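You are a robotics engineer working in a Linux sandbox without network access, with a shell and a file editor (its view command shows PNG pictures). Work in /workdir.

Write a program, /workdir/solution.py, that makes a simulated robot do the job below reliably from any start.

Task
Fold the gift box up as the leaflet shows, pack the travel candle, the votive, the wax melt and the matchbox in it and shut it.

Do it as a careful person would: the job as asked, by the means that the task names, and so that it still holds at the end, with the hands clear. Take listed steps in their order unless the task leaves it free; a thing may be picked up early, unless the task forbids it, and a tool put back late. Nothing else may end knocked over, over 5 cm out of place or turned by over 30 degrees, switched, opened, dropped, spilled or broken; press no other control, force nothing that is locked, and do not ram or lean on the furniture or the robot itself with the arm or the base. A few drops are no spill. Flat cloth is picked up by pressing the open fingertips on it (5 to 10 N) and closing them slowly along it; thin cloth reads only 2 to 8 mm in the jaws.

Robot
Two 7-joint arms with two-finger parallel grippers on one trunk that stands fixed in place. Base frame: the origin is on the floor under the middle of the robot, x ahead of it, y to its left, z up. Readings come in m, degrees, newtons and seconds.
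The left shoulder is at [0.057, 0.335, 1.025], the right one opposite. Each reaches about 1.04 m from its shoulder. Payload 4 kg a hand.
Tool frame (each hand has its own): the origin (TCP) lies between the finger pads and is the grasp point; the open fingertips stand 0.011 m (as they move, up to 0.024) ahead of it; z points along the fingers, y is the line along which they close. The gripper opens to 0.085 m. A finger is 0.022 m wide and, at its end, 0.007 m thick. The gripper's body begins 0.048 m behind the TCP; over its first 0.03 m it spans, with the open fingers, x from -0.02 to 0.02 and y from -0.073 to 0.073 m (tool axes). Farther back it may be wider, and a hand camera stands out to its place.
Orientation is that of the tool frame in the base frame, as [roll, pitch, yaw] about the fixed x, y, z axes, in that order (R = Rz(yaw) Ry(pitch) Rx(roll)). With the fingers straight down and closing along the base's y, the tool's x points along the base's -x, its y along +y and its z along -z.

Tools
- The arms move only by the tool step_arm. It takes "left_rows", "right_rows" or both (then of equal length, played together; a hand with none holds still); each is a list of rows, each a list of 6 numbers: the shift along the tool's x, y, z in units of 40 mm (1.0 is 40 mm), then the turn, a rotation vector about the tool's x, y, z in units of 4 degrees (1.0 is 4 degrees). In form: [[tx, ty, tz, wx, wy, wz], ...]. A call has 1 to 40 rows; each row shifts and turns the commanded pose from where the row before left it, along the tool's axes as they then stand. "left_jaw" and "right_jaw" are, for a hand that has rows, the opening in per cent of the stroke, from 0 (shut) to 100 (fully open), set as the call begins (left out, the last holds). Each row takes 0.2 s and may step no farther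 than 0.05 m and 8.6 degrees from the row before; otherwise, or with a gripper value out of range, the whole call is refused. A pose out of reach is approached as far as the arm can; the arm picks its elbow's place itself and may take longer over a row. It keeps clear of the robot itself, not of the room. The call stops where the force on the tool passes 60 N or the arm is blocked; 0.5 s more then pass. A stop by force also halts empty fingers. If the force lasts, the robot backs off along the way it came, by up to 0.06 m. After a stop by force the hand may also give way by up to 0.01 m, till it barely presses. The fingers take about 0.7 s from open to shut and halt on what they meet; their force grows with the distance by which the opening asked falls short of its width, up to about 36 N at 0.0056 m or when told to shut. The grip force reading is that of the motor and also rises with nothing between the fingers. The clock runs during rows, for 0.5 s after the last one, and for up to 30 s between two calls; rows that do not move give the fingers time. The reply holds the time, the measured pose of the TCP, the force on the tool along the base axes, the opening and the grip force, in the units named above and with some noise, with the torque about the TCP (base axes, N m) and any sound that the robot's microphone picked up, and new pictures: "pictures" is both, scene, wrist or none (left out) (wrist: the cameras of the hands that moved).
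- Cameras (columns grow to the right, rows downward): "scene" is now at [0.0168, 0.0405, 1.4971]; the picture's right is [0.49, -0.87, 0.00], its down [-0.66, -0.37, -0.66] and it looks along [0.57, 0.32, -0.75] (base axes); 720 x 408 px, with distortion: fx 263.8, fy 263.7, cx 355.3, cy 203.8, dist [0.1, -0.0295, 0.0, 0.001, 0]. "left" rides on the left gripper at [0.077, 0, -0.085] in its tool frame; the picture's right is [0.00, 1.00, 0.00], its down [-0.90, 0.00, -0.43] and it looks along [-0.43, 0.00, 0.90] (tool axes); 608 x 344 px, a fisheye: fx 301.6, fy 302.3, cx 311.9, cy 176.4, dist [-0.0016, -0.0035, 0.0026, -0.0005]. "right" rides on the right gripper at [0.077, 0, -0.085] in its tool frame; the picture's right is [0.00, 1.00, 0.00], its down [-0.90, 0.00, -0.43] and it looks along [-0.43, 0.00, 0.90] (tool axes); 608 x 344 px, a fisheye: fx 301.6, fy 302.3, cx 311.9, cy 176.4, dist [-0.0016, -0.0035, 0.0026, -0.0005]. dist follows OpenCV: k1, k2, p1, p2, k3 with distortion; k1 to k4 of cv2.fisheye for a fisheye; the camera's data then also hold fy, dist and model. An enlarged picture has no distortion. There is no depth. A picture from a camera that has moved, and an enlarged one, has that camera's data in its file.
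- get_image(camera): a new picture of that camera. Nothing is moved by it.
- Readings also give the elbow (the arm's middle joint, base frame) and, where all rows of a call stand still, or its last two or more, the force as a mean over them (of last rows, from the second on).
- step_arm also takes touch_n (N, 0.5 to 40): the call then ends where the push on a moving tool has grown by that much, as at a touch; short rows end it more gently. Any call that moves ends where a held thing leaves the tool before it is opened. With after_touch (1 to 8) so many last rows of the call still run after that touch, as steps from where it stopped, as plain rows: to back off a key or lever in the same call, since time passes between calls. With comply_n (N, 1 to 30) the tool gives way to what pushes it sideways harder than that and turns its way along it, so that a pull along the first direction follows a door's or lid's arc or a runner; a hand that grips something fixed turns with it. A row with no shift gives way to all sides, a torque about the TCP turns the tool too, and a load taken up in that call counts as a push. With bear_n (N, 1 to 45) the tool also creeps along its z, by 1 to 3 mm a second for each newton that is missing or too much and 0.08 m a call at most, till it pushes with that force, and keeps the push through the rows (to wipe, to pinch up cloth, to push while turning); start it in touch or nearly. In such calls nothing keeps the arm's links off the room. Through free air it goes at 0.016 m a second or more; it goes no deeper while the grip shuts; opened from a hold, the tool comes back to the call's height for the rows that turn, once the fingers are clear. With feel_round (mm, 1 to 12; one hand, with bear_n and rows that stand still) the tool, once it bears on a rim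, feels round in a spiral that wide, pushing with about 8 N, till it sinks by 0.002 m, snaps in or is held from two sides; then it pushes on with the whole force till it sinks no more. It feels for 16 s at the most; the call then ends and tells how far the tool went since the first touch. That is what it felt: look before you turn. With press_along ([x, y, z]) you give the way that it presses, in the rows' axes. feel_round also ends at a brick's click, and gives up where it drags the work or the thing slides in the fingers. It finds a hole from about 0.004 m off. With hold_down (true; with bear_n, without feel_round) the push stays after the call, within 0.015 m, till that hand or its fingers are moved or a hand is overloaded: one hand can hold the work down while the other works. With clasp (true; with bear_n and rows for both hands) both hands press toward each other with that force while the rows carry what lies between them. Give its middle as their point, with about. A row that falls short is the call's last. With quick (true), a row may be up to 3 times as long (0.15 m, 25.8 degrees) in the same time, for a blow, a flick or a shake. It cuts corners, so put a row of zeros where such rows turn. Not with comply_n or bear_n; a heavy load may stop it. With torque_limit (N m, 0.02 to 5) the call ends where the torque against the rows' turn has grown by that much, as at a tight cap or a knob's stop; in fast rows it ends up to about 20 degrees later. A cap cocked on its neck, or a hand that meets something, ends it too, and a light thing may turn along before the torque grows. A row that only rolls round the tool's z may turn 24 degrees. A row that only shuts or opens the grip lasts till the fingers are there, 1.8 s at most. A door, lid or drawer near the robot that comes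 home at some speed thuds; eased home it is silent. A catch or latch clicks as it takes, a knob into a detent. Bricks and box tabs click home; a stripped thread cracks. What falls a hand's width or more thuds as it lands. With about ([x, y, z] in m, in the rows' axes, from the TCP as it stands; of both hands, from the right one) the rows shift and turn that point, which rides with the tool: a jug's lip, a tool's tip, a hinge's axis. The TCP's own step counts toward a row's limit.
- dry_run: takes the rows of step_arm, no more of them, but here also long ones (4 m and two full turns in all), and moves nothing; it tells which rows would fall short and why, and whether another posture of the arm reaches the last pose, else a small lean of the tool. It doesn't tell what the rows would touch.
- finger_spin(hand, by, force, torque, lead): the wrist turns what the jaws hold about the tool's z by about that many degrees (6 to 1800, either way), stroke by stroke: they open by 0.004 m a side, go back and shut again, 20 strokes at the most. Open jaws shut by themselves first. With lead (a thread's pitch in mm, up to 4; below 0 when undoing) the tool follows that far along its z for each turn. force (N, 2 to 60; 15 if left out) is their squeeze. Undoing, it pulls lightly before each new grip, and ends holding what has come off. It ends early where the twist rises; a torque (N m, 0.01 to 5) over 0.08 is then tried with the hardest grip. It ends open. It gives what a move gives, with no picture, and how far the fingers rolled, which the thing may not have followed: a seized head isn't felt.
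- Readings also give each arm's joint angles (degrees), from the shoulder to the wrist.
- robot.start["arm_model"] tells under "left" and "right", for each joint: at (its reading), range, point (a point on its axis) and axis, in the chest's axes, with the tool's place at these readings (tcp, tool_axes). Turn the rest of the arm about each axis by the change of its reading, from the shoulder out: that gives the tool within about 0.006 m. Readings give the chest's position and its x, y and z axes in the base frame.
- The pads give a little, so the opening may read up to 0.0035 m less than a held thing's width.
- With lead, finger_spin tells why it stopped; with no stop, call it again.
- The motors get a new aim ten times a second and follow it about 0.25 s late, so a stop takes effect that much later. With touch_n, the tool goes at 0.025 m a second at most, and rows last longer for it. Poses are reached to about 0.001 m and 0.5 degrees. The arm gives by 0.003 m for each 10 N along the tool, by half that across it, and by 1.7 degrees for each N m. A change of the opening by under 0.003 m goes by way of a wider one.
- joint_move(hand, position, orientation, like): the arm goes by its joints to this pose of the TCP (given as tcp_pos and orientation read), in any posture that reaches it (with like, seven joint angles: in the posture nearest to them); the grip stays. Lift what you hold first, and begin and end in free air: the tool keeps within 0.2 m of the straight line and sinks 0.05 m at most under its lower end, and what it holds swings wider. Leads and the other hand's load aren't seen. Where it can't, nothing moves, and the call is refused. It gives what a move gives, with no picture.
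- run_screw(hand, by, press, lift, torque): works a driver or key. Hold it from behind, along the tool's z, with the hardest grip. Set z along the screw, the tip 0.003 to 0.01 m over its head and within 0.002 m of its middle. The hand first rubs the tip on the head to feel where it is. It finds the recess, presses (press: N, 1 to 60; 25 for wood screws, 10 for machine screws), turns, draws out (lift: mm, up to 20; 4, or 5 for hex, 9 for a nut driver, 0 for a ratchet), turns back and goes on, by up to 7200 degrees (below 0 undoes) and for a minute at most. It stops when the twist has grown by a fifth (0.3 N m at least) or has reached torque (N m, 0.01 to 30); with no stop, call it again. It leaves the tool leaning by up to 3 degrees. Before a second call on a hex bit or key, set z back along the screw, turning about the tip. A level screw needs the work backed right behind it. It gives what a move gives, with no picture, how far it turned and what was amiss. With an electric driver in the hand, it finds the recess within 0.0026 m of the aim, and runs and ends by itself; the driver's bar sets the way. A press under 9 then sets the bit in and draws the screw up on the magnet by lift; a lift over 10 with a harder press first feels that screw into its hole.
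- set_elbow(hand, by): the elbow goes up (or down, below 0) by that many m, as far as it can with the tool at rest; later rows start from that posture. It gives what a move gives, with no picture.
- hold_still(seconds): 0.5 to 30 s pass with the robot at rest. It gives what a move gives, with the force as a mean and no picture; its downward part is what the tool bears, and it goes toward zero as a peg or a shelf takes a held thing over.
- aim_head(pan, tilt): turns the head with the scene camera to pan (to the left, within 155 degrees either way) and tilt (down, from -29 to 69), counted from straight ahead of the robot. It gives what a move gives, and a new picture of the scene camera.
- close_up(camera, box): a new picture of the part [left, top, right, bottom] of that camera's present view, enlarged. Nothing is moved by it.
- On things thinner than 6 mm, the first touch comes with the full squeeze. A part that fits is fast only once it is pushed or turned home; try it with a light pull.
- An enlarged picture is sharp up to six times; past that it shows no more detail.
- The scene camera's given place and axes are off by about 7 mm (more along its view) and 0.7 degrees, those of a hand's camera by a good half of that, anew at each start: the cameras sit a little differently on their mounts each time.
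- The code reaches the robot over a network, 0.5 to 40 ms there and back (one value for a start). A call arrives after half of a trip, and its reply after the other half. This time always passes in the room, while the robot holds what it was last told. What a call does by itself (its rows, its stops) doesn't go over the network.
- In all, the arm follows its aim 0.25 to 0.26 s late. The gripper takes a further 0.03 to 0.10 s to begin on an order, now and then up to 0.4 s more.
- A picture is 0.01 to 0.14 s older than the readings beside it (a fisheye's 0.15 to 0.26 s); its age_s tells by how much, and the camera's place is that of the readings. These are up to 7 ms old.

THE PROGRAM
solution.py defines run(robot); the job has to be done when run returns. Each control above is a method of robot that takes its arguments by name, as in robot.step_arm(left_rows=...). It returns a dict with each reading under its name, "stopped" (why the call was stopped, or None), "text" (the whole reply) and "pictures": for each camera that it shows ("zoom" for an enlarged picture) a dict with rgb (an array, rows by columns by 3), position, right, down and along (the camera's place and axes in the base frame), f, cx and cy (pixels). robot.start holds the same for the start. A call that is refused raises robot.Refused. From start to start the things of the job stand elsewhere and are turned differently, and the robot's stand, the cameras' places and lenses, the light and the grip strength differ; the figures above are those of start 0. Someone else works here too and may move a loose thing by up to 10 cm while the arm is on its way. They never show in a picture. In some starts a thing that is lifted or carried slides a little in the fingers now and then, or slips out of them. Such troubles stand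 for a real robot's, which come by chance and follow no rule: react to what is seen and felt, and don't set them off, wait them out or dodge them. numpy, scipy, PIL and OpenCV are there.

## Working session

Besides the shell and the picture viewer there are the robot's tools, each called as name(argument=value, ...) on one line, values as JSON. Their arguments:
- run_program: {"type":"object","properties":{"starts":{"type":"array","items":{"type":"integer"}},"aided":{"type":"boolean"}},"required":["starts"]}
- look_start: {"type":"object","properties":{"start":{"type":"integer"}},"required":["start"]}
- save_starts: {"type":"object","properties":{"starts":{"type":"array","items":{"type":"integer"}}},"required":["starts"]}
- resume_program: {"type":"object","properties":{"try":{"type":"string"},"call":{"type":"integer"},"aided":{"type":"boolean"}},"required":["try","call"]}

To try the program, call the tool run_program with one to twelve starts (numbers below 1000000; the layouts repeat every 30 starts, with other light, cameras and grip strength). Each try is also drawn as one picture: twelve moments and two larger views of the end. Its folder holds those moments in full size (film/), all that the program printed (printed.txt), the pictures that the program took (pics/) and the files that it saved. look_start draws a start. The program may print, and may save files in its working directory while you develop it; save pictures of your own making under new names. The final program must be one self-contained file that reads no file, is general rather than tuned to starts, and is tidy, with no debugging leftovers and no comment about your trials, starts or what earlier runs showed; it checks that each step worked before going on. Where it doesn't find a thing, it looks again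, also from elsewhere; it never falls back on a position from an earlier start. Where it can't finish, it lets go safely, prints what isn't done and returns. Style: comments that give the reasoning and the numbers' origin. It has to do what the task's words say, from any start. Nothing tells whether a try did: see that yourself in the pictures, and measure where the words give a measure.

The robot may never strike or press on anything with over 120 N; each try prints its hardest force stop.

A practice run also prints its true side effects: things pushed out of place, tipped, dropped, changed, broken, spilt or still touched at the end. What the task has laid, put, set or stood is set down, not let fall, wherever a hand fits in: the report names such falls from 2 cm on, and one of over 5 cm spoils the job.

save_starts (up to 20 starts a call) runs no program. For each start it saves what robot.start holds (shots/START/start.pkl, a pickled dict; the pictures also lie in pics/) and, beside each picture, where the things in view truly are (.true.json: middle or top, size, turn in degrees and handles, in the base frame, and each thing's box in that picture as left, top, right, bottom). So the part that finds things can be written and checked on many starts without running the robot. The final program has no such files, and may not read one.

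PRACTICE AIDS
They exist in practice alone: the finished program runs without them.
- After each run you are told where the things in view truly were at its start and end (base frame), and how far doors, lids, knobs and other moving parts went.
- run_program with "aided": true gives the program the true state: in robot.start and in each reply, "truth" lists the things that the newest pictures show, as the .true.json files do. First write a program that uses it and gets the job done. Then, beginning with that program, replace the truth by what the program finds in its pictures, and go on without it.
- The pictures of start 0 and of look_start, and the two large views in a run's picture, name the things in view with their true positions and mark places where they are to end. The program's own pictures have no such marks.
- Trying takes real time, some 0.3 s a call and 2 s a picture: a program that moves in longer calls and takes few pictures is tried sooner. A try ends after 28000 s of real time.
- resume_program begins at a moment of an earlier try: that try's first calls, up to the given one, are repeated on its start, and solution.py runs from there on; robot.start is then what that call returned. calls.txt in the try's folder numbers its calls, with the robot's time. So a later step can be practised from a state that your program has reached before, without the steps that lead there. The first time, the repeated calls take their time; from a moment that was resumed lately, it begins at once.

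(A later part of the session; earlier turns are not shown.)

```bash
cd /workdir; cat src/50_motion.py
```

```text
# ---------------------------------------------------------------------------------------------
# Moving the arms
# ---------------------------------------------------------------------------------------------

STROKE = 85.0
ROW_SHIFT, ROW_TURN, ROWS_PER_CALL = 40.0, 4.0, 40  # step_arm's units and its longest call
# A row may go 50 mm and 8.6 degrees; a leaning hand's rows come out up to a sixth over their stances'.
FAST_STEP, FAST_TURN = 42.0, 7.2


class Arms:
    """Sends ways of stances to the robot and keeps track of the poses that it aims at."""

    def __init__(self, robot):
        self.robot = robot
        self.reading = robot.start
        self.opening = {hand: min(self.width(hand), STROKE) for hand in HANDS}
        self.aim = {hand: self.measured(hand) for hand in HANDS}

    def measured(self, hand):
        axes = Rotation.from_euler("xyz", self.reading[f"{hand}_orientation"], degrees=True).as_matrix()
        return vec(*self.reading[f"{hand}_tcp_pos"]) * 1000, axes

    def width(self, hand):
        return self.reading[f"{hand}_gripper_width"] * 1000

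    def force(self, hand):
        return vec(*self.reading.get(f"{hand}_mean force", self.reading[f"{hand}_wrist_force"]))

    def elbow(self, hand):
        return vec(*self.reading[f"{hand}_elbow"]) * 1000

    def tip(self, hand):
        tcp, axes = self.measured(hand)
        return tcp + axes[:, 2] * tip_length(self.width(hand))

    def spheres(self, hand):
        tcp, axes = self.measured(hand)
        return arm_spheres(hand, tcp[None], axes[None], self.width(hand), self.elbow(hand)[None])[0]

    def stance(self, hand, opening=None):
        pose = stance_of(*self.aim[hand], self.opening[hand] if opening is None else opening)
        return unwound(hand, pose, self.reading[f"{hand}_joint angles"][6])

    def resync(self, *hands):
        """Aim where the hands are. In free air this drops the offset that a push has left behind."""
        for hand in hands:
            self.aim[hand] = self.measured(hand)

    def move(self, ways, openings=None, step=30.0, wait=0, **options):
        """Play a list of stances for each hand given; True if a touch ended it early."""
        self.opening.update(openings or {})
        tracks = {}
        for hand, way in ways.items():
            way = np.vstack([self.stance(hand), way])
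            way[1:, 5] += wrap(way[1, 5] - way[0, 5]) - (way[1, 5] - way[0, 5])
            tracks[hand] = np.vstack([way[:1], subdivided(way, step_counts(way, step, FAST_TURN))])
        count = max(map(len, tracks.values())) + wait
        poses = {hand: tool_pose(track[np.minimum(np.arange(count), len(track) - 1)], self.opening[hand])
                 for hand, track in tracks.items()}
        for first in range(0, count - 1, ROWS_PER_CALL):
            part = slice(first, first + ROWS_PER_CALL + 1)
            arguments = {f"{hand}_jaw": 100 * width / STROKE for hand, width in (openings or {}).items()}
            for hand, (tcp, axes) in poses.items():
                back = axes[part][:-1].transpose(0, 2, 1)
                shifts = (back @ np.diff(tcp[part], axis=0)[:, :, None])[:, :, 0]
                turns = Rotation.from_matrix(back @ axes[part][1:]).as_rotvec(degrees=True)
                arguments[f"{hand}_rows"] = np.hstack([shifts / ROW_SHIFT, turns / ROW_TURN]).round(6).tolist()
            self.reading = self.robot.step_arm(**arguments, **options)
            stopped = self.reading["stopped"]
            if stopped or "out of reach" in self.reading["text"]:
                self.resync(*ways)
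                if stopped and "touch_n" in options and "changed" in stopped:
                    return True
                raise Failed(stopped or "a pose was out of reach")
            for hand, (tcp, axes) in poses.items():
                # A bearing tool creeps by itself, so only its reading tells where it is.
                place = self.measured(hand)[0] if "bear_n" in options else tcp[part][-1]
                self.aim[hand] = (place, axes[part][-1])
        return False

    def go(self, hand, way, opening=None, **options):
        return self.move({hand: way}, None if opening is None else {hand: opening}, **options)

    def shift(self, hand, by, opening=None, **options):
        return self.go(hand, moved(self.stance(hand, opening), by), opening, **options)

    def grip(self, hand, opening, wait=3):
        self.shift(hand, 0 * UP, opening, wait=wait)

    def touch(self, hand, by, force=3):
        """Go slowly until something is felt; False if nothing was."""
        return self.shift(hand, by, step=2, touch_n=force)

    def bear(self, hand, direction, force, by=0 * UP, **options):
        """Push that hard in a direction of the base frame."""
        along = (direction @ self.aim[hand][1]).tolist()
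        self.shift(hand, by, bear_n=force, press_along=along, **options)

    def lift(self, hand, by=55):
        self.shift(hand, UP * by, step=20)
        self.resync(hand)

    def level_elbow(self, hand):
        """Bring the elbow back up if it has swung away from where the plans expect it."""
        tcp, axes = self.measured(hand)
        expected = joint_angles(hand, tcp[None], axes[None])[1][0]
        if np.linalg.norm(expected - self.elbow(hand)) > 90:
            self.reading = self.robot.set_elbow(hand=hand, by=0.3)
            self.resync(hand)


class Planner:
    """Finds postures and ways that keep the arms off each other and off what is on the table."""

    def __init__(self, arms, table, points):
        self.arms, self.table = arms, table
        self.points = points
        self.tree = cKDTree(points)

    def including(self, *points):
        return Planner(self.arms, self.table, np.vstack([self.points, *points]))

    def room_gap(self, spheres):
        bulk = spheres[..., FINGER_SPHERES:, :]
        return np.minimum(point_gap(spheres, self.tree), (bulk[..., 2] - bulk[..., 3]).min(-1) - self.table)

    def is_clear(self, hand, way, opening, others, load=None):
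        """Whether a way is in reach and keeps 12 mm from everything, or as much as its ends do."""
        poses = sampled(way)
        spare, spheres, _ = postures(hand, poses, opening)
        if spare.min() < min(-5, spare[0] - 3, spare[-1] - 3):
            return False
        gaps = [self.room_gap(spheres), sphere_gap(spheres, others) - 8]
        if load is not None:
            carried = poses[:, None, :3] + load
            gaps.append(self.tree.query(carried, distance_upper_bound=60)[0].min(1) + 6)
        from_ends = np.linalg.norm(poses[:, None, :3] - poses[[0, -1], :3], axis=2)
        for gap in gaps:
            gap = np.minimum(gap, 12)
            if (gap < np.minimum((gap[[0, -1]] + 0.15 * from_ends).min(1), 12) - 2).any():
                return False
        return True

    def route(self, hand, start, goal, opening, others, load=None):
        """The shortest clear way of a few: straight, over a height, or round by seeded detours."""
        def at_height(pose, height):
            return np.r_[pose[:2], max(pose[2], self.table + height), pose[3:]]

        ways = [[start, goal]]
        heights = (100, 170, 250) if load is None else (0, 100, 170)
        random = np.random.default_rng(0)
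        for height in heights:
            a, b = at_height(start, height), at_height(goal, height)
            ways.append([start, a, b, goal])
            for _ in range(25):
                aside = np.r_[random.normal(0, 90, 2), 0]
                shares = np.sort(random.uniform(-0.3, 1.3, 2)).clip(0, 1)
                ways.append([start, a] + [moved(a + t * (b - a), aside) for t in shares] + [b, goal])
        climb = 1 if load is None else 10  # a load stays low, so that it can't fall far
        ways.sort(key=lambda way: len(sampled(way)) + climb * max(pose[2] for pose in way) / 100)
        for way in ways:
            if self.is_clear(hand, way, opening, others, load):
                return np.array(way)
        return None

    def parking_stance(self, hand):
        """An upright stance on the arm's own side, well above the work."""
        side = MIRROR[hand][1]
        poses = np.array([stance((x, y * side, self.table + z), 0)
                          for z in (220, 320) for x, y in ((330, 440), (250, 560), (120, 620))])
        return poses[np.argmax(self.room_gap(postures(hand, poses)[1]) > 40)]

    def legs(self, order, openings, load):
        """The ways for moves made one after the other, or None if one of them isn't clear."""
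        here = {hand: self.arms.stance(hand, openings[hand]) for hand in HANDS}
        bulk = {hand: self.arms.spheres(hand) for hand in HANDS}
        legs = []
        for hand, goal in order:
            goal = unwound(hand, goal)
            there = postures(hand, goal, openings[hand])[1][0]
            if sphere_gap(there, bulk[other(hand)]) < -5:
                return None
            way = self.route(hand, here[hand], goal, openings[hand], bulk[other(hand)], load.get(hand))
            if way is None:
                return None
            legs.append((hand, way))
            here[hand], bulk[hand] = goal, there
        return legs

    def can_overlap(self, legs, openings):
        """Whether two arms' ways stay apart when they are played together, row for row."""
        tracks = [sampled(way, FAST_STEP, FAST_TURN) for _, way in legs]
        rows = np.arange(max(map(len, tracks)))
        a, b = (postures(hand, track[np.minimum(rows, len(track) - 1)], openings[hand])[1]
                for (hand, _), track in zip(legs, tracks))
        gaps = np.array([sphere_gap(one, two) for one, two in zip(a, b)])
        return gaps.min() >= min(25, gaps[0] - 1, gaps[-1] - 1)

    def travel(self, goals, openings=None, load=None, stay=()):
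        """Take hands through free air to stances. An arm that is in the way steps aside first."""
        self.arms.resync(*goals)
        widths = {**self.arms.opening, **(openings or {})}
        orders = [list(order) for order in itertools.permutations(goals.items())]
        parks = [(hand, self.parking_stance(hand)) for hand in HANDS if hand not in stay]
        orders += [list(first) + order for count in (1, 2) for first in itertools.permutations(parks, count)
                   for order in orders if first[-1][0] != order[0][0]]
        legs = next(filter(None, (self.legs(order, widths, load or {}) for order in orders)), None)
        if legs is None:
            raise Failed("found no free way for the arms")
        together = len(legs) == 2 and self.can_overlap(legs, widths)
        for group in [legs] if together else [[leg] for leg in legs]:
            ways = {hand: sampled(way, FAST_STEP, FAST_TURN)[1:] for hand, way in group}
            jaws = {hand: width for hand, width in (openings or {}).items() if hand in ways}
            self.arms.move(ways, jaws, step=FAST_STEP + 3, wait=1)
            self.arms.resync(*ways)
            for hand in ways:
                self.arms.level_elbow(hand)

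    def hold_choices(self, hand, spots, tilts):
        """Leaning stances for a finger that presses on one of the spots, with their own margins."""
        poses = np.array([(*spot, *(tilt * toward(lean)[:2]), camera) for spot in spots for tilt in tilts
                          for lean in range(0, 360, 20) for camera in range(0, 360, 30)])
        spare, spheres, _ = postures(hand, poses)
        keep = spare > 0
        margins = np.minimum(2 * spare[keep], self.room_gap(spheres[keep]))
        return poses[keep][margins > 0], spheres[keep][margins > 0], margins[margins > 0]

    def best_hold(self, hand, choices, busy):
        """The margin and stance of the best hold beside the other arm's sweep."""
        poses, spheres, margins = choices
        if not len(poses):
            return -100.0, None
        margins = np.minimum(np.minimum(margins, sphere_gap(spheres, busy) - 5), 18)
        # Of equally free stances: the most upright, which slips least, and the nearest.
        change = poses[:, 3:] - self.arms.stance(hand)[3:]
        effort = 0.08 * np.linalg.norm(poses[:, 3:5], axis=1) + 0.01 * np.linalg.norm(wrap(change), axis=1)
        best = np.argmax(margins - effort)
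        return margins[best], poses[best]

    def sweep(self, hand, way, opening=0.0):
        """The margin of a worker's way, and the spheres that it sweeps."""
        spare, spheres, joints = postures(hand, sampled(way, 30, 20), opening)
        if np.abs(np.diff(joints[:, 6])).max(initial=0) > 180:
            return -100.0, spheres
        return min(2 * spare.min(), self.room_gap(spheres).min(), 18), spheres
```

```bash
cd /workdir; cat lib.py; echo ------; cat full.py; echo -----; cat e1.py
```

```text
import numpy as np
from scipy.spatial.transform import Rotation as Rot
np.set_printoptions(suppress=True, precision=1, linewidth=200)
import builtins
def print(*a):
    with open('log.txt','a') as f: builtins.print(*a,file=f)
def rx(a): return Rot.from_euler('x',a,degrees=True).as_matrix()
def ry(a): return Rot.from_euler('y',a,degrees=True).as_matrix()
def rz(a): return Rot.from_euler('z',a,degrees=True).as_matrix()
def V(*a): return np.array(a,float)
def unit(v): v=np.array(v,float); return v/np.linalg.norm(v)
def tipz(w):
    y=37-(85.4-w)/2
    return 11+np.sqrt(57.5**2-y*y)-44
def frame(z,y):
    z=unit(z); y=np.array(y,float); y=unit(y-z*(y@z)); return np.column_stack([np.cross(y,z),y,z])
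def framex(z,x):
    z=unit(z); x=np.array(x,float); x=unit(x-z*(x@z)); return np.column_stack([x,np.cross(z,x),z])
class Bot:
    """all in mm"""
    def __init__(s,robot):
        s.robot=robot; s.r=robot.start; s.cmd={h:s.meas(h) for h in ('left','right')}
        s.w={h:s.r[h+'_gripper_width']*1000 for h in s.cmd}
        s.T={}; s.fresh={}; s.take(s.r); s.n=0
        s.scene=(s.r.get('pictures') or {}).get('scene')
        if s.scene is None or 'gift box' not in s.T: s.scene=s.look()['pictures']['scene']
    def take(s,r):
        tr=r.get('truth')
        if tr:
            if isinstance(tr,dict): tr=tr.get('things',tr)
            s.fresh={t['name']:t for t in tr}
            s.T.update(s.fresh)
    def setbox(s):
        b=s.T['gift box']; s.o=V(b['centre'][0]*1000,b['centre'][1]*1000,740); s.B=rz(b['yaw'])
    def meas(s,h):
        return np.array(s.r[h+'_tcp_pos'],float)*1000, Rot.from_euler('xyz',s.r[h+'_orientation'],degrees=True).as_matrix()
    def sync(s,h): s.cmd[h]=s.meas(h)
    def P(s,p,R,w=0,off=(0,0,0)):
        """tool pose from the fingertip point p and axes R in box frame"""
        Rw=s.B@R
        return s.o+s.B@V(*p)-Rw@(V(0,0,tipz(w))+V(*off)),Rw
    def tip(s,h):
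        p,R=s.meas(h); return s.B.T@(p+R[:,2]*tipz(s.r[h+'_gripper_width']*1000)-s.o)
    def force(s,h): return s.B.T@V(*s.r.get(h+'_mean force',s.r[h+'_wrist_force']))
    def move(s,left=None,right=None,lw=None,rw=None,step=30,rstep=7,wait=0,**kw):
        ways={h:(w if isinstance(w,list) else [w]) for h,w in (('left',left),('right',right)) if w is not None}
        m=max(len(w) for w in ways.values())
        rows={h:[] for h in ways}; cur={h:s.cmd[h] for h in ways}; track={h:[] for h in ways}
        for i in range(m):
            tg={h:w[min(i,len(w)-1)] for h,w in ways.items()}
            n=1
            for h in ways:
                n=max(n,int(np.ceil(np.linalg.norm(tg[h][0]-cur[h][0])/step-1e-6)),int(np.ceil(np.degrees(Rot.from_matrix(cur[h][1].T@tg[h][1]).magnitude())/rstep-1e-6)))
            for h in ways:
                p,R=cur[h]; rv=Rot.from_matrix(R.T@tg[h][1]).as_rotvec(); d=(tg[h][0]-p)/n
                for k in range(n):
                    rows[h].append([float(x) for x in list(R.T@d/40)+list(np.degrees(rv)/n/4)])
                    R=R@Rot.from_rotvec(rv/n).as_matrix(); p=p+d; track[h].append((p,R))
                cur[h]=tg[h]
        for h in ways: rows[h]+=[[0.]*6]*wait; track[h]+=[cur[h]]*wait
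        N=len(rows[h]); pics=kw.pop('pictures','none')
        for a in range(0,N,40):
            args=dict(kw); args['pictures']=pics if a+40>=N else 'none'
            for h in ways: args[h+'_rows']=rows[h][a:a+40]
            for h,w in (('left',lw),('right',rw)):
                if w is not None: args[h+'_jaw']=float(np.clip(w/0.85,0,100)); s.w[h]=w
            s.r=s.robot.step_arm(**args); s.n+=1; s.take(s.r)
            short='out of reach' in s.r['text']
            if s.r['stopped'] or short:
                print('  STOP',(s.r['stopped'] or '')[:70],[l for l in s.r['text'].split('\n') if 'reach' in l])
                for h in ways:
                    pm,Rm=s.meas(h); pts=[s.cmd[h]]+track[h][a:a+40]; best=None
                    for (p0,R0),(p1,R1) in zip(pts,pts[1:]):
                        d=p1-p0; t=np.clip((pm-p0)@d/max(d@d,1e-9),0,1); q=p0+t*d
                        Rq=R0@Rot.from_rotvec(t*Rot.from_matrix(R0.T@R1).as_rotvec()).as_matrix()
                        e=np.linalg.norm(q-pm)+50*Rot.from_matrix(Rq.T@Rm).magnitude()
                        if best is None or e<best[0]: best=(e,q,Rq)
                    s.cmd[h]=(best[1],best[2]) if best[0]<4 else (pm,Rm)
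                break
            if 'bear_n' in kw:
                for h in ways:
                    p,R=track[h][min(a+40,N)-1]; d=R@unit(kw.get('press_along',[0,0,1]))
                    s.cmd[h]=(p+d*((s.meas(h)[0]-p)@d),R)
                continue
            for h in ways: s.cmd[h]=track[h][min(a+40,N)-1]
        for l in s.r['text'].split('\n'):
            if 'sound' in l or 'heard' in l or 'click' in l: print('  SOUND',l)
        return s.r
    def settle(s,*hs):
        tg={h:s.cmd[h] for h in hs}
        for h in hs: s.sync(h)
        s.move(**tg)
    def look(s,cam='scene'):
        r=s.robot.get_image(camera=cam); s.n+=1; s.take(r); return r
    def zoom(s,c=(0,0,20),half=150,cam='scene'):
        P=s.scene; d=(s.o+s.B@V(*c))/1000-P['position']
        z=d@P['along']; u=P['cx']+P['f']*(d@P['right'])/z; v=P['cy']+P['f']*(d@P['down'])/z; k=P['f']*half/1000/z
        r=s.robot.close_up(camera='scene',box=[int(u-k),int(v-k*.6),int(u+k),int(v+k*.6)]); s.n+=1; s.take(r); return r
    def ang(s,tag=''):
        b=s.fresh.get('gift box')
        t=' '.join(f"{''.join(w[0] for w in n[9:].split()).upper()}={v['now']:.0f}" for n,v in sorted(s.fresh.items()) if 'now' in v)
        if b: t+=f" | box {s.B.T@(V(*b['centre'])*1000-s.o)} yaw {b['yaw']} tilt {b['tilt']}"
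        print(f'[{s.n}]',tag,t)
    def st(s,tag=''):
        print(f'[{s.n}]',tag,'L',s.tip('left'),s.force('left'),'R',s.tip('right'),s.force('right'))
    def along(s,h,d): return [float(x) for x in s.cmd[h][1].T@s.B@unit(d)]
    def shift(s,h,d): return (s.cmd[h][0]+s.B@V(*d),s.cmd[h][1])
    def hold(s,h,n=15,d=(0,0,-1),reach=15):
        s.move(**{h:s.shift(h,V(*d)*reach)},touch_n=3,step=2)
        s.move(**{h:s.cmd[h]},wait=6,bear_n=n,hold_down=True,press_along=s.along(h,d))
def tool(tilt,lean,cam):
    """tool leaning by tilt from the vertical toward azimuth lean (body side), camera side toward azimuth cam"""
    t,l,c=np.radians([tilt,lean,cam])
    ax=V(-np.sin(l),np.cos(l),0)
    return Rot.from_rotvec(ax*t).as_matrix()@framex([0,0,-1],[np.cos(c),np.sin(c),0])

UP=V(0,0,1)
def az(d): return np.degrees(np.arctan2(d[1],d[0]))
def other(h): return 'left' if h=='right' else 'right'
def go(b,h,way,w=None,**kw):
    if w is not None: kw[h[0]+'w']=w
    return b.move(**{h:way},**kw)
def lift(b,h,dz=70):
    go(b,h,b.shift(h,(0,0,dz)),step=15)
def catch(b,h,H,o,L,R,F=10,top=65,ht=7):
    """H hinge point, o outward; leaves the flap at about top degrees"""
    go(b,h,[b.P(H+o*(L+ht+5)+UP*50,R),b.P(H+o*(L+ht+5)+UP*6,R)],w=0,wait=1)
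    go(b,h,b.shift(h,(0,0,-12)),touch_n=3,step=2)
    go(b,h,b.shift(h,-o*5),bear_n=2,press_along=b.along(h,-UP),step=1,wait=1)
    go(b,h,b.cmd[h],bear_n=F,press_along=b.along(h,-o),wait=6); b.st('push')
    p0=b.cmd[h]
    way=[(p0[0]+b.B@(-o*(L*(1-np.cos(t))+1)+UP*L*np.sin(t)),p0[1]) for t in np.radians(np.arange(5,top+1,5))]
    go(b,h,way); b.st('up')
def side(b,h,sx):
    o=V(sx,0,0); H=V(sx*71.5,0,0); R=tool(0,0,-90)
    def T(x,z): return b.P((sx*x,0,z),R)
    catch(b,h,H,o,35,R,top=55)
    go(b,h,[T(85.5,24),T(62,20),T(53,13),T(50,-3)],step=5,wait=3); b.st('over')
    go(b,h,[T(50,12),T(62,28),T(80,40),T(100,44)],step=10); resync(b,h)

def resync(b,h):
    e=b.B.T@(b.meas(h)[0]-b.cmd[h][0]); print('   resync',h,e)
    b.cmd[h]=(b.meas(h)[0],b.cmd[h][1])
def ear(b,h,sx,sy):
    R=tool(0,0,-90)
    def P(x,y,z): return b.P((sx*x,sy*y,z),R)
    go(b,h,[P(115,56,46),P(115,58,8)],step=25)
    way=[P(74-r*np.sin(a),60.7+r*np.cos(a),z) for a,r,z in zip(np.radians([-68,-48,-30,-14,0,11,22,35,50,68,86,104,122,138]),[39,36,35.5,35.5,35.5,36,36.5,37,37,37,37,37,37,37,37],[7,7,7,7,7,7,7,7,8,9,10,10,10,10,10])]
    go(b,h,way,step=14); b.st('swept')
    go(b,h,[P(38,38,14),P(30,45,48)],step=20)
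def nudge(b,h,sx):
    R=tool(0,0,-90)
    def T(x,z): return b.P((sx*x,0,z),R)
    go(b,h,[T(105,48),T(100,15)],step=30)
    go(b,h,[T(86,15),T(92,15),T(100,15)],step=4)
def see(b,tag,c=(0,-60,20),half=130):
    b.st(tag); b.zoom(c,half); b.ang()



def front(b,h):
    R=tool(0,0,-90); o=V(0,-1,0)
    def T(y,z,w=0): return b.P((0,y,z),R,w)
    def C(y,z): return T(y-11,z)
    catch(b,h,V(0,-102,0),o,37,R,top=70,ht=11)
    go(b,h,[C(-133,32),C(-148,20),C(-148,5)],step=12); resync(b,h); see(b,'back'); b.setbox()
    go(b,h,[C(-132,5),C(-125,15),C(-114,31),C(-100,44),C(-88,51)],step=10,wait=1); b.st('45')
    go(b,h,[C(-73,56),C(-58,57),C(-45,54)],step=8,wait=1)
    go(b,h,[C(-40,48),C(-38,42),C(-38,37)],step=6,wait=1)
    R=tool(0,0,0 if h=='right' else 180); g=other(h)
    def T(y,z,w=0): return b.P((22,y,z),R,w)
    go(b,h,[b.P((0,-47,37),R)],rstep=8.5,wait=1); see(b,'spun')
    R0=R
    def T(y,z,w=0,x=0): return b.P((x,y,z),R,w)
    w=30
    go(b,h,[T(-53,37,w),T(-53,26,w),T(-53,15,w)],w=w,step=4,wait=1); see(b,'15')
    go(b,h,[T(-60.7,12,8)],w=8,step=3,wait=3); print(b.r[h+'_gripper_width'],b.r[h+'_gripper_force']); see(b,'pinch')
    lift(b,g,60); resync(b,g)
    RP=tool(35,180,-90)
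    go(b,g,[b.P((-60,0,70),RP),b.P((-52,-59,56),RP)]); see(b,'presser')
    go(b,g,b.shift(g,(0,0,-20)),touch_n=3,step=2); b.st('touch')
    for F in (15,25,40):
        go(b,g,b.cmd[g],wait=6,bear_n=F,press_along=b.along(g,-UP)); print(b.r['text'][-300:]); see(b,'press')
    lift(b,g,40)
    go(b,h,b.cmd[h],w=30,wait=2)
    lift(b,h); go(b,h,b.shift(h,(120,0,0))); see(b,'free')
def press(b,g,p,R,n=28):
    go(b,g,b.P(V(*p)+UP*10,R))
    go(b,g,b.shift(g,(0,0,-15)),touch_n=3,step=2)
    go(b,g,b.cmd[g],wait=6,bear_n=n,comply_n=1,hold_down=True,press_along=b.along(g,-UP))
def crease(b,h,H,o,L,R,ht=11,end=172,r=19):
    catch(b,h,H,o,L,R,top=60,ht=ht)
    def C(a,r,dz=0):
        a=np.radians(a); n=o*np.sin(a)-UP*np.cos(a)
        return b.P(H+UP*(1.5+dz)+(o*np.cos(a)+UP*np.sin(a))*r+n*1.5+o*ht,R)
    way=[C(a,r) for a in np.arange(80,end,15)]+[C(end,r,-7)]
    go(b,h,way,step=6,wait=2); b.st('over')
    go(b,h,[C(150,r+4),C(120,r+12),C(100,r+22)],step=12); resync(b,h)
import numpy as np
from scipy.spatial.transform import Rotation as Rot
SH=np.array([60.,335.,1025.]); UPPER,FORE,HANDL=421.,314.5,309.5
LIM=np.array([175,126,175,145,175,117,175.])
MIR=np.diag([1.,-1,1])
def Rz(a): c,s=np.cos(a),np.sin(a); return np.array([[c,-s,0],[s,c,0],[0,0,1]])
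def Ry(a): c,s=np.cos(a),np.sin(a); return np.array([[c,0,s],[0,1,0],[-s,0,c]])
def fk(h,q):
    q=np.radians(q); A=Rz(-q[0])@Ry(q[1]); E=SH+A[:,2]*UPPER
    A=A@Rz(q[2])@Ry(q[3]); W=E+A[:,2]*FORE; A=A@Rz(q[4])@Ry(q[5])@Rz(q[6]+np.pi); p=W+A[:,2]*HANDL
    if h=='right': return MIR@p,MIR@A@MIR,MIR@E,MIR@W
    return p,A,E,W
def swivel(h,q):
    p,R,E,W=fk('left',q); n=W-SH; n/=np.linalg.norm(n); u=np.array([0,0,1.])-n*n[2]; u/=np.linalg.norm(u); v=np.cross(u,n)
    return np.degrees(np.arctan2((E-SH)@v,(E-SH)@u))

def wrap(a): return (a+180)%360-180
def ik(h,p,R,psi):
    """joint angles, elbow, wrist for swivel psi (outward positive); None out of reach"""
    if h=='right': p,R=MIR@p,MIR@R@MIR
    W=p-R[:,2]*HANDL; d=np.linalg.norm(W-SH)
    if d>UPPER+FORE-1: return None
    n=(W-SH)/d; u=np.array([0,0,1.])-n*n[2]; u/=np.linalg.norm(u); v=np.cross(u,n)
    a=(UPPER**2-FORE**2+d*d)/(2*d); s=np.radians(psi)
    E=SH+n*a+np.sqrt(max(UPPER**2-a*a,0))*(u*np.cos(s)+v*np.sin(s))
    e=(E-SH)/UPPER; f=(W-E)/FORE
    q1=-np.arctan2(e[1],e[0]); q2=np.arccos(e[2]); A=Rz(-q1)@Ry(q2); g=A.T@f
    q3=np.arctan2(g[1],g[0]); q4=np.arccos(np.clip(g[2],-1,1)); A=A@Rz(q3)@Ry(q4); g=A.T@R[:,2]
    q5=np.arctan2(g[1],g[0]); q6=np.arccos(np.clip(g[2],-1,1)); A=(A@Rz(q5)@Ry(q6)).T@R
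    q=wrap(np.degrees([q1,q2,q3,q4,q5,q6,np.arctan2(A[1,0],A[0,0])-np.pi]))
    return (q,MIR@E,MIR@W) if h=='right' else (q,E,W)
def params(h,p,R,q7=0):
    z=R[:,2]; lean=-z[:2]; tilt=np.degrees(np.arccos(np.clip(-z[2],-1,1))); l=az(lean)
    x=(tool(tilt,l,0).T@R)[:,0]; cam=-az(x)
    W=p-z*HANDL; head=az(W-(SH if h=='left' else MIR@SH))
    return tilt*V(np.cos(np.radians(l)),np.sin(np.radians(l))),head+(k:=q7*(1 if h=='right' else -1))+wrap(cam-head-k)
def via(b,h,tg,n=6):
    (p0,R0),(p1,R1)=b.cmd[h],tg; l0,c0=params(h,p0,R0,b.r[h+'_joint angles'][6]); l1,c1=params(h,p1,R1); way=[]
    for t in np.arange(1,n+1)/n:
        l=l0+(l1-l0)*t; way.append((p0+(p1-p0)*t,tool(np.linalg.norm(l),az(l),c0+(c1-c0)*t)))
    print('  via',h,(ik(h,p1,R1,0) or [None])[0])
    return way
def travel(b,lw=None,rw=None,**tg):
    b.move(**{h:via(b,h,t) for h,t in tg.items()},lw=lw,rw=rw,step=45,rstep=8.5)
def crease(b,h,H,o,L,R,ht=11,end=172,r=18,F=18):
    catch(b,h,H,o,L,R,F=F,top=50,ht=ht)
    def X(u,z): return b.P(H+o*(u+ht)+UP*z,R)
    go(b,h,[X(L+4,18),X(L+F*.7+4,6)],step=10); resync(b,h); b.zoom(H,100); b.ang('caught')
    def C(a,r,dz=0):
        a=np.radians(a); return X(r*np.cos(a)+1.5*np.sin(a),1.5+dz+r*np.sin(a)-1.5*np.cos(a))
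    go(b,h,[X(L+2,3),X(L-4,5),X(L*.55,11),X(L*.2,15)],step=6); b.st('second')
    way=[C(a,r) for a in np.arange(100,end,15)]+[C(end,r,-7)]
    go(b,h,way,step=6,wait=2); b.st('over')
    go(b,h,[C(150,r+4),C(120,r+12),C(100,r+22)],step=12); resync(b,h)
def lidpt(B,L,d,off=1.5):
    B,f=np.radians([B,B+L])
    return 64.2+34.9*np.cos(B)+d*np.cos(f)+off*np.sin(f),1.5+34.9*np.sin(B)+d*np.sin(f)-off*np.cos(f)
------
def press(b,g,p,R,n=28):
    go(b,g,b.P(V(*p)+UP*10,R))
    go(b,g,b.shift(g,(0,0,-15)),touch_n=3,step=2)
    go(b,g,b.cmd[g],wait=6,bear_n=n,comply_n=1,hold_down=True,press_along=b.along(g,-UP))
def run(robot):
    b=Bot(robot); b.setbox()
    for h,sx in (('right',1),('left',-1)):
        g=other(h); RH=tool(28,90+90*sx,-90 if sx>0 else 0)
        b.move(**{g:b.P((-32*sx,0,70),RH),h:b.P((125*sx,0,80),tool(0,0,-90))},lw=0,rw=0,step=45)
        press(b,g,(-32*sx,0,2),RH)
        side(b,h,sx)
        for sy in (-1,1):
            ear(b,h,sx,sy)
        nudge(b,h,sx)
        go(b,h,b.P((125*sx,0,80),tool(0,0,-90)))
        lift(b,g); resync(b,g)
        b.zoom((0,0,20),150); b.ang('ears'); b.setbox()
    RH=tool(28,140,-90)
    b.move(left=b.P((-18,38,70),RH),right=b.P((100,-100,90),tool(0,0,-90)))
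    press(b,'left',(-18,38,2),RH)
    front(b,'right')
-----
def over(b,h,H,o,L,R,ht=11,end=172,r=18):
    def X(u,z): return b.P(H+o*(u+ht)+UP*z,R)
    def C(a,r,dz=0):
        a=np.radians(a); return X(r*np.cos(a)+1.5*np.sin(a),1.5+dz+r*np.sin(a)-1.5*np.cos(a))
    go(b,h,[X(L+8,50),X(L+8,6)],w=0,step=20)
    go(b,h,[X(L+2,3),X(L-4,5),X(L*.55,11),X(L*.2,15)],step=6); b.st('second')
    way=[C(a,r) for a in np.arange(100,end,15)]+[C(end,r,-7)]
    go(b,h,way,step=6,wait=2); b.st('over')
    go(b,h,[C(150,r+4),C(120,r+12),C(100,r+22)],step=12); resync(b,h)
def run(robot):
    b=Bot(robot); b.setbox()
    go(b,'right',b.cmd['right'],w=30,wait=2); lift(b,'right',80); see(b,'free',(0,100,40),200); b.setbox()
    R=tool(0,0,-90); RH=tool(28,-135,135)
    travel(b,right=b.P((30,265,80),R),left=b.P((-20,150,90),RH),rw=0)
    b.move(left=b.P((-20,150,40),RH))
    press(b,'left',(-20,150,2),RH); see(b,'held',(0,100,40),200); b.setbox()
    over(b,'right',V(0,217.3,0),V(0,1,0),26,R); see(b,'flap',(0,100,40),200)
    lift(b,'left',50); resync(b,'left')
    for h,sx in (('right',1),('left',-1)):
        g=other(h); RH=tool(28,90+90*sx,-90); R=tool(0,0,90-90*sx)
        travel(b,**{g:b.P((-25*sx,160,70),RH),h:b.P((125*sx,160,80),R)})
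        b.move(**{g:b.P((-25*sx,160,30),RH)})
        press(b,g,(-25*sx,160,2),RH); b.zoom((0,100,20),200); b.setbox()
        crease(b,h,V(67*sx,160,0),V(sx,0,0),25.4,R)
        go(b,h,b.P((125*sx,160,80),R)); lift(b,g,60); resync(b,g); see(b,'wing',(0,100,40),200); b.setbox()
```

```bash
cd /workdir; cat collect.py; echo -----; cat vis.py; echo ----; cat t3.py; echo ----; cat L; echo; cat mont.py; ls runs; diff <(cat lib.py) runs/037_start1/solution.py | head -120
```

```text
import pickle,builtins
def print(*a):
    with open('log.txt','a') as f: builtins.print(*a,file=f)
def run(robot):
    np.set_printoptions(suppress=True,precision=1)
    arms=Arms(robot); T={}; data=[]
    def keep(tag,r):
        tr=r.get('truth') or []
        if isinstance(tr,dict): tr=tr.get('things',tr)
        T.update({t['name']:t for t in tr})
        for cam,P in r['pictures'].items():
            data.append(dict(tag=tag,cam=cam,pic=dict(P),bulk={h:arms.spheres(h) for h in HANDS},tool={h:arms.measured(h) for h in HANDS},truth=dict(T),time=r.get('time')))
    def rep(tag):
        print(tag,arms.reading['time'],[(vec(*arms.reading[h+'_joint angles']),np.round(np.linalg.norm(joint_angles(h,*[a[None] for a in arms.measured(h)])[1][0]-arms.elbow(h)))) for h in HANDS])
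    keep('start',robot.start); rep('start')
    pl=Planner(arms,960,np.zeros((1,3)))
    pl.travel({'left':stance((200,480,1070),90),'right':stance((130,-590,1070),-90)}); rep('park')
    r=robot.get_image(camera='scene'); keep('scene',r); P=r['pictures']['scene']
    b=T['gift box']; fr=vec(b['centre'][0]*1000,b['centre'][1]*1000,740,b['yaw']); c=placed(fr,(0,50,0))
    d=c/1000-P['position']; z=d@P['along']; u=P['cx']+P['f']*(d@P['right'])/z; v=P['cy']+P['f']*(d@P['down'])/z; k=P['f']*0.55/z
    keep('zoom',robot.close_up(camera='scene',box=[int(u-k),int(v-k*.6),int(u+k),int(v+k*.6)]))
    pl=Planner(arms,740,np.zeros((1,3))); rng=np.random.default_rng(1)
    for h in HANDS:
        head=azimuth(c-SHOULDER*MIRROR[h])
        for dc,z in ((90,200),(0,130),(-90,170)):
            for back in range(30,300,20):
                s=stance(c+UP*z-toward(head)*back,head+dc)
                if postures(h,s)[0][0]>3: break
            pl.travel({h:s}); rep('view'); arms.grip(h,85 if dc else 0,wait=3); keep('cal',robot.get_image(camera=h))
        for n in ('travel candle','votive','wax melt','matchbox'):
            if n in T:
                p=vec(*T[n]['centre'])*1000
                if (h=='left')==(n in('travel candle','wax melt')):
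                    head=azimuth(p-SHOULDER*MIRROR[h]); s=stance(p+UP*80,head+(90 if h=='left' else -90))
                    if postures(h,s)[0][0]>0:
                        try: pl.travel({h:s},{h:85}); arms.grip(h,85,wait=1); keep(n,robot.get_image(camera=h))
                        except Failed as e: print(n,e); arms.lift(h)
        pl.travel({h:stance((250,480*MIRROR[h][1],1050),0)}); rep('back')
    pickle.dump(data,open('data.pkl','wb'))
-----
import glob,pickle,time,sys
exec(''.join(open(f).read() for f in sorted(glob.glob('/workdir/src/[1234]*.py'))))
np.set_printoptions(suppress=True,precision=2,linewidth=200)
def mkview(d,errors):
    cam='scene' if d['cam'] in('scene','zoom') else d['cam']
    return View(d['pic'],cam,np.eye(3) if cam=='scene' else d['tool'][cam][1],errors[cam],np.vstack(list(d['bulk'].values())))
def overlay(v,card):
    im=np.array(v.picture['rgb']).copy(); im[v.hidden]=im[v.hidden]//2+np.array([0,0,80],'uint8')
    e=v.pink^ndimage.binary_erosion(v.pink); im[e]=(0,255,0)
    m,px=v.drawn(card); ch=v.outline_points(card)
    for p,c in zip(px,ch): cv2.circle(im,(int(round(p[0])),int(round(p[1]))),1 if c else 0,(255,255,0) if c else (0,0,255),-1)
    return im
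def sheet(ims,cols,w=520):
    ims=[cv2.resize(i,(w,int(w*.567)),interpolation=cv2.INTER_AREA) for i in ims]
    while len(ims)%cols: ims.append(ims[0]*0)
    cv2.imwrite('/workdir/pics/m.png',np.vstack([np.hstack(ims[i:i+cols]) for i in range(0,len(ims),cols)])[...,::-1])
----
from vis import *
import json
ims=[]
def top(g,things,card):
    im=g.view.sample(np.array(g.view.picture['rgb']),g.grid).copy()
    im[g.free]=im[g.free]*np.array([.7,1,.7]); H=np.zeros(im.shape[:2])
    c=np.round((g.points[:,:2]-g.grid[0,0,:2])/5).astype(int); np.maximum.at(H,(c[:,0],c[:,1]),g.points[:,2]-730)
    H=cv2.dilate(H,np.ones((2,2))); im[H>0]=np.c_[H[H>0]*0+255,(280-H[H>0]).clip(0,255),H[H>0]*0]
    for t in things: c=(t.foot[:2]-g.grid[0,0,:2])/5; cv2.circle(im,(int(c[1]),int(c[0])),6,(0,0,255),1)
    return im[60:330,20:340][::-1,::-1]
if __name__=='__main__':
  for s in (0,9,20,34):
    D=pickle.load(open(f'runs/039_start{s}/data.pkl','rb')); errors={c:np.zeros(8) for c in('scene','left','right')}
    views=[mkview(d,errors) for d in D]
    card=find_blank(views[4],740).changed(dict(z=740))
    card,q,_=fitted(card,[v for v,d in zip(views,D) if d['tag'] in('zoom','cal')],dict(x=20,y=20,yaw=10),errors); print(s,card.frame(),q,errors)
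    t=time.time(); g=TableMap(views[3],card); things=[]
    for n in THINGS:
        tr=D[4]['truth'][n]; c=vec(*tr['centre'])*1000; c[2]=740; print(' ',n,end=' ')
        for v,d in zip(views,D):
            if d['tag'] in('scene','zoom',n,'cal'):
                th=find_thing(v,n,g,card.frame()[:3],600,2.5) if v.camera=='scene' else find_thing(v,n,g,c,120)
                print(d['tag'][:3],th and (th.foot-c)[:2].round(1),th and not th.round and round((th.heading-tr['yaw']+90)%180-90) or '',end='')
                if d['tag']=='zoom' and th: things.append(th)
        print()
    g.complete(things); print(len(g.points),time.time()-t); ims.append(cv2.resize(top(g,things,card),None,fx=2,fy=2,interpolation=0))
  cv2.imwrite('pics/m.png',np.vstack([np.hstack(ims[:2]),np.hstack(ims[2:])])[...,::-1])
----
#!/bin/bash
# usage: L [start]  -> log of newest run (of that start)
if [ -n "$1" ]; then d=$(ls -d /workdir/runs/*_start$1 | tail -1); else d=$(ls -dt /workdir/runs/* | head -1); fi
echo $d; grep -v 'STOP.*changed' $d/log.txt; tail -n 8 $d/printed.txt

import sys,glob,os
from PIL import Image, ImageDraw
# usage: mont.py run pattern cols width [first last]
run=max(glob.glob('/workdir/runs/*'),key=os.path.getmtime) if sys.argv[1]=='l' else sorted(glob.glob('/workdir/runs/*_start'+sys.argv[1]))[-1]
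pats=sys.argv[2].split(','); cols=int(sys.argv[3]); w=int(sys.argv[4])
fs=sorted(f for p in pats for f in glob.glob(run+'/pics/*'+p+'.png') if not os.path.basename(f).startswith('000'))
if len(sys.argv)>5:
    fs=[f for f in fs if int(sys.argv[5])<=int(os.path.basename(f).split('_')[0])<=int(sys.argv[6])]
h=int(w*0.57); W=Image.new('RGB',(w*cols,h*((len(fs)+cols-1)//cols)))
for i,f in enumerate(fs):
    m=Image.open(f).convert('RGB'); m.thumbnail((w,h),Image.LANCZOS) if m.width>w else None
    if m.width<w*0.9 and m.height<h*0.9: k=min(w/m.width,h/m.height); m=m.resize((int(m.width*k),int(m.height*k)),Image.LANCZOS)
    ImageDraw.Draw(m).text((4,4),os.path.basename(f)[:-4],fill='yellow'); W.paste(m,(w*(i%cols),h*(i//cols)))
W.save('/workdir/pics/m.png'); print(run,len(fs))
003_start3
004_start3
005_start1
006_start1
007_start1
008_start1
009_start1
010_start1
011_start1
011_start28
012_start28
013_start1
013_start28
014_start1
015_start1
016_start1
017_start1
018_start1
019_start1
020_start1
021_start1
022_start1
023_start1
024_start1
025_start1
026_start1
027_start1
028_start1
029_start1
030_start1
031_start1
032_start1
033_start1
034_start1
035_start1
036_start1
037_start1
038_start1
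039_start0
039_start12
039_start20
039_start34
039_start57
039_start9
255a256,282
> def run(robot):
>     b=Bot(robot); b.setbox()
>     lift(b,'left',30); lift(b,'right',30)
>     g,h='left','right'; R=tool(0,0,180); RH=tool(28,-160,110)
>     travel(b,right=b.P((170,0,110),R),rw=0)
>     b.r=robot.set_elbow(hand=h,by=0.3)
>     travel(b,**{g:b.P((15,5,80),RH),h:b.P((0,255,70),R)})
>     press(b,g,(15,5,2),RH)
>     catch(b,h,V(0,99.1,0),V(0,1,0),144.4,R,F=4,top=55)
>     def X(y,z,w=0): return b.P((0,y+7,z),R)
>     go(b,h,[X(205,105),X(232,80),X(250,60)],step=15); resync(b,h); see(b,'caught',(0,150,40),200)
>     w=50
>     def G(y,z,w=w): return b.P((0,y-w/2,z),R,w)
>     go(b,h,[G(255,90)],w=w)
>     go(b,h,[G(245,60),G(245,26)],step=20); see(b,'behind',(0,150,40),200)
>     def A(B,L,dz=18):
>         y,z=lidpt(B,L,144.4); return G(y,z-dz)
>     go(b,h,[A(4,20),A(10,32),A(10,44),A(10,55)],step=12); see(b,'65',(0,150,60),220)
>     y,z=lidpt(10,55,118)
>     def F(y,z): return b.P((0,y,z+8),R,3)
>     go(b,h,F(y,z),w=0,step=6,wait=3); see(b,'grip',(0,150,60),220); print(b.r[h+'_gripper_width'])
>     for B,L in ((25,40),(45,30),(70,25),(92,15)):
>         go(b,h,F(*lidpt(B,L,118,0)),step=12,wait=1); see(b,str((B,L)),(0,100,80),240)
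>     for B,L in ((70,10),(45,10),(20,10),(0,0)):
>         go(b,h,F(*lidpt(B,L,118,0)),step=12,wait=1); see(b,str((B,L)),(0,100,80),240)
>     go(b,g,b.shift(g,(0,20,50)),step=8,wait=2); see(b,'let',(0,60,40),240)
>     go(b,g,b.shift(g,(-30,20,70)),step=15,wait=2); see(b,'let',(0,60,40),240)
```

View /workdir/start0/pics/000_scene.png

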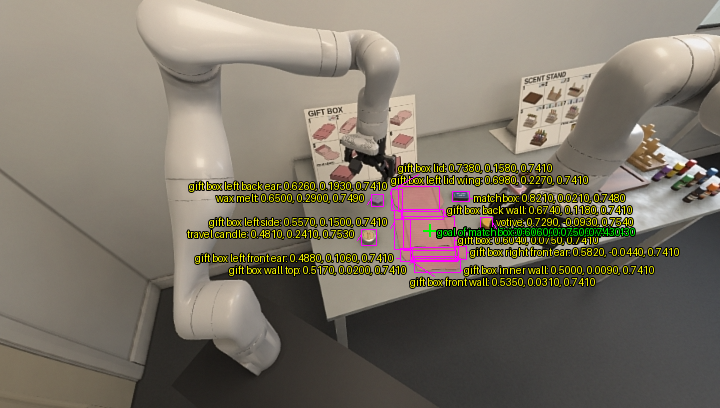

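```bash
cd /workdir; cat runs/037_start1/log.txt | grep -v resync | cut -c1-220 | tail -40; ls runs/037_start1 runs/037_start1/pics; cat shots/1/pics/000_scene.true.json | head -c 3500; ls shots
```

```text
  via right [ 21.9  26.    0.  108.3   0.   45.7  62.1]
  via left [ 30.2  34.6   0.  110.2 -54.3  24.5   3.9]
  via right [24.4 72.3  0.  19.4  0.  88.3 59.6]
  STOP stopped in row 7 (left hand): the force on the tool changed by as much []
  STOP stopped in row 4 (right hand): the force on the tool changed by as muc []
[12] push L [14.2  7.6  3. ] [-1.3 -1.4 28.2] R [ -1.1 250.1  -0.4] [-0.7  3.8  2.5]
[13] up L [14.4  7.4  3. ] [-1.1 -0.5 27.3] R [ -0.6 188.  119.1] [-1.2  3.1  3.6]
[14] caught L [14.5  7.5  3. ] [-1.6 -1.4 27.9] R [ -1.7 255.8  58.4] [-0.6 -0.3  0.1]
[15]  BW=0 FW=89 IW=92 LBE=85 LS=89 L=20 LF=1 RBE=81 RS=89 WT=87 | box [0. 0. 1.] yaw -96.0 tilt 0
[17] behind L [14.5  7.5  3. ] [-0.7 -1.8 27.8] R [  1.3 220.2  26.6] [0.  0.5 0.7]
[18]  BW=0 FW=89 IW=92 LBE=85 LS=89 L=14 LF=1 RBE=81 RS=89 WT=87 | box [0. 0. 1.] yaw -96.0 tilt 0
[19] 65 L [14.5  7.5  2.9] [-0.7 -1.4 28.7] R [  0.2 136.8 120.4] [0.3 1.3 0.3]
[20]  BW=6 FW=89 IW=92 LBE=85 LS=89 L=59 LF=2 RBE=81 RS=89 WT=87 | box [0. 0. 1.] yaw -96.0 tilt 0
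[21] grip L [14.5  7.5  3. ] [-0.9 -1.2 27.9] R [ -0.2 149.  121.6] [-0.1 -2.3  0.2]
[22]  BW=17 FW=89 IW=92 LBE=85 LS=89 L=48 LF=25 RBE=81 RS=89 WT=87 | box [0. 0. 1.] yaw -96.0 tilt 0
0.0028
[23] (25, 40) L [14.5  7.6  3. ] [-1.5 -1.2 28. ] R [ -0.1 143.9 129.2] [ 0.6 -3.9 -5.9]
[24]  BW=29 FW=89 IW=92 LBE=85 LS=89 L=37 LF=23 RBE=81 RS=89 WT=87 | box [0. 0. 1.] yaw -96.0 tilt 0
[25] (45, 30) L [14.6  7.6  3. ] [-1.  -1.  28.3] R [ -0.  118.4 145.5] [ 0.1 -2.9 -9.8]
[26]  BW=49 FW=89 IW=92 LBE=85 LS=89 L=26 LF=14 RBE=85 RS=89 WT=87 | box [1.  0.1 1. ] yaw -96.0 tilt 0
[27] (70, 25) L [15.6  6.8  4.7] [ 0.3 -7.  27.7] R [  2.2  72.8 159.6] [  1.4   8.7 -13.2]
[28]  BW=68 FW=89 IW=92 LBE=87 LS=89 L=22 LF=0 RBE=87 RS=89 WT=87 | box [2.  0.2 3. ] yaw -97.0 tilt 2
[29] (92, 15) L [11.2  6.1  5.4] [ -7.9 -12.7  24.1] R [  5.1  38.6 157.5] [  4.9  11.8 -13. ]
[30]  BW=79 FW=89 IW=92 LBE=88 LS=89 L=25 LF=-14 RBE=88 RS=89 WT=87 | box [-2.3  2.8  4. ] yaw -109.0 tilt 2
  STOP stopped in row 5 (left hand): the force on the tool passed its limit a []
[31] (70, 10) L [11.7  9.9  7.6] [-0.1 -4.4  5.8] R [  4.1  68.4 161.5] [-0.9  3.5 -2.9]
[32]  BW=65 FW=89 IW=92 LBE=87 LS=89 L=30 LF=-6 RBE=87 RS=89 WT=87 | box [0.4 6.1 5. ] yaw -99.0 tilt 3
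[33] (45, 10) L [10.5 10.5  4.5] [-0.5 -0.6  3.3] R [ -0.2 152.2 128.1] [-1.1 -0.8  0.6]
[34]  BW=27 FW=89 IW=92 LBE=85 LS=89 L=37 LF=24 RBE=81 RS=89 WT=87 | box [0.5 5.1 2. ] yaw -96.0 tilt 0
[35] (20, 10) L [10.8 10.3  4.5] [ 0.1 -0.7  4.3] R [ -1.2 196.6  79.7] [-0.8  2.8  3. ]
[36]  BW=0 FW=89 IW=92 LBE=85 LS=89 L=39 LF=50 RBE=81 RS=89 WT=87 | box [0.5 5.1 2. ] yaw -95.0 tilt 0
[37] (0, 0) L [10.7 10.1  4.4] [ 0.5 -1.6  4.5] R [ -0.8 212.4   6.9] [-0.8  1.7  1.4]
[38]  BW=0 FW=89 IW=92 LBE=85 LS=89 L=0 LF=89 RBE=81 RS=89 WT=87 | box [ 2.5 -4.8  2. ] yaw -95.0 tilt 0
[39] let L [ 8.6 29.2 53.3] [-0.2 -0.6  0.3] R [ -1.2 211.6   6.4] [-0.1 -0.4  1.1]
[40]  BW=7 FW=89 IW=92 LBE=85 LS=89 L=5 LF=89 RBE=81 RS=89 WT=87 | box [ 3.4 -3.7 18. ] yaw -95.0 tilt 12
[41] let L [-23.5  47.6 123.2] [-0.3 -0.1  0.2] R [ -1.1 211.7   6.4] [0.1 0.  1.1]
[42]  BW=7 FW=89 IW=92 LBE=85 LLW=-3 LS=89 L=5 LF=89 RLW=0 WT=87 | box [ 3.4 -3.7 18. ] yaw -95.0 tilt 12
runs/037_start1:
calls.txt
film
film.png
log.txt
pics
printed.txt
solution.py

runs/037_start1/pics:
104_zoom.json
104_zoom.png
105_scene.json
105_scene.png
123_zoom.json
123_zoom.png
127_zoom.json
127_zoom.png
129_zoom.json
129_zoom.png
131_zoom.json
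131_zoom.png
133_zoom.json
133_zoom.png
135_zoom.json
135_zoom.png
137_zoom.json
137_zoom.png
140_zoom.json
140_zoom.png
142_zoom.json
142_zoom.png
144_zoom.json
144_zoom.png
146_zoom.json
146_zoom.png
148_zoom.json
148_zoom.png
151_zoom.json
151_zoom.png
153_zoom.json
153_zoom.png
{"time_s": 0.0, "things": [{"name": "gift box", "centre": [0.456, -0.012, 0.741], "size": [0.143, 0.128, 0.003], "yaw": -96.0, "tilt": 0, "foot_top_z": [0.74, 0.743], "box": [335, 181, 379, 215]}, {"name": "travel candle", "centre": [0.413, 0.299, 0.753], "size": [0.048, 0.048, 0.026], "yaw": 32.0, "tilt": 0, "foot_top_z": [0.74, 0.766], "box": [257, 199, 274, 215]}, {"name": "gift box inside", "top": [0.457, -0.013, 0.743], "size": [0.116, 0.091], "yaw": -96.0}, {"name": "votive", "centre": [0.376, -0.165, 0.754], "size": [0.041, 0.041, 0.028], "yaw": -50.0, "tilt": 0, "foot_top_z": [0.74, 0.768], "box": [396, 209, 410, 222]}, {"name": "wax melt", "centre": [0.503, 0.171, 0.749], "size": [0.046, 0.042, 0.018], "yaw": 31.0, "tilt": 0, "foot_top_z": [0.74, 0.758], "box": [300, 179, 313, 191]}, {"name": "matchbox", "centre": [0.425, -0.25, 0.748], "size": [0.053, 0.036, 0.017], "yaw": -29.0, "tilt": 0, "foot_top_z": [0.74, 0.757], "box": [418, 194, 434, 212]}, {"name": "gift box left side", "centre": [0.466, 0.076, 0.741], "moves": "turns", "axis": [0.99, -0.11, 0.0], "pivot": [0.464, 0.059, 0.741], "now": 0.0, "shut_open": [90.0, 0.0], "box": [325, 181, 340, 211]}, {"name": "gift box left front ear", "centre": [0.384, 0.085, 0.741], "handles": [[0.368, 0.079, 0.741]], "moves": "turns", "axis": [0.11, 0.99, 0.0], "pivot": [0.405, 0.084, 0.741], "now": 0.0, "shut_open": [90.0, 0.0], "box": [324, 209, 334, 222]}, {"name": "gift box right side", "centre": [0.446, -0.101, 0.741], "moves": "turns", "axis":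 [-0.99, 0.11, 0.0], "pivot": [0.448, -0.083, 0.741], "now": 0.0, "shut_open": [90.0, 0.0], "box": [376, 184, 388, 215]}, {"name": "gift box left back ear", "centre": [0.546, 0.067, 0.741], "handles": [[0.559, 0.058, 0.741]], "moves": "turns", "axis": [-0.11, -0.99, 0.0], "pivot": [0.526, 0.07, 0.741], "now": 0.0, "shut_open": [90.0, 0.0], "box": [331, 172, 341, 181]}, {"name": "gift box right front ear", "centre": [0.364, -0.091, 0.741], "handles": [[0.349, -0.086, 0.741]], "moves": "turns", "axis": [0.11, 0.99, 0.0], "pivot": [0.385, -0.095, 0.741], "now": 0.0, "shut_open": [90.0, 0.0], "box": [377, 214, 386, 227]}, {"name": "gift box right back ear", "centre": [0.526, -0.11, 0.741], "handles": [[0.541, -0.107, 0.741]], "moves": "turns", "axis": [-0.11, -0.99, 0.0], "pivot": [0.506, -0.108, 0.741], "now": 0.0, "shut_open": [90.0, 0.0], "box": [379, 175, 388, 185]}, {"name": "gift box front wall", "centre": [0.374, -0.003, 0.741], "moves": "turns", "axis": [0.11, 0.99, 0.0], "pivot": [0.392, -0.005, 0.741], "now": -0.0, "shut_open": [90.0, 0.0], "box": [333, 212, 377, 225]}, {"name": "gift box wall top", "centre": [0.354, -0.001, 0.741], "moves": "turns", "axis": [0.11, 0.99, 0.0], "pivot": [0.357, -0.001, 0.741], "now": 0.0, "shut_open": [90.0, 0.0], "box": [334, 221, 375, 226]}, {"name": "gift box inner wall", "centre": [0.333, 0.001, 0.741], "handles": [[0.324, 0.002, 0.741]], "moves": "turns", "axis": [0.11, 0.99, 0.0], "pivot": [0.35, -0.001, 0.741], "now": 0.0, "shut_open": [90.0, 0.0], "box": [334, 222, 375, 236]}, {"name": "gift box back wall", "centre": [0.537, -0.021, 0.741], "moves": "turns", "axis": [-0.11, -0.99, 0.0], "pivot": [0.519, -0.019, 0.741], "now": -0.0, "shut_open": [90.0, 0.0], "box": [340, 173, 379, 184]}]}0
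1
10
11
12
13
14
15
16
17
18
19
2
20
21
22
23
24
25
26
27
28
29
3
4
5
6
7
8
9
```

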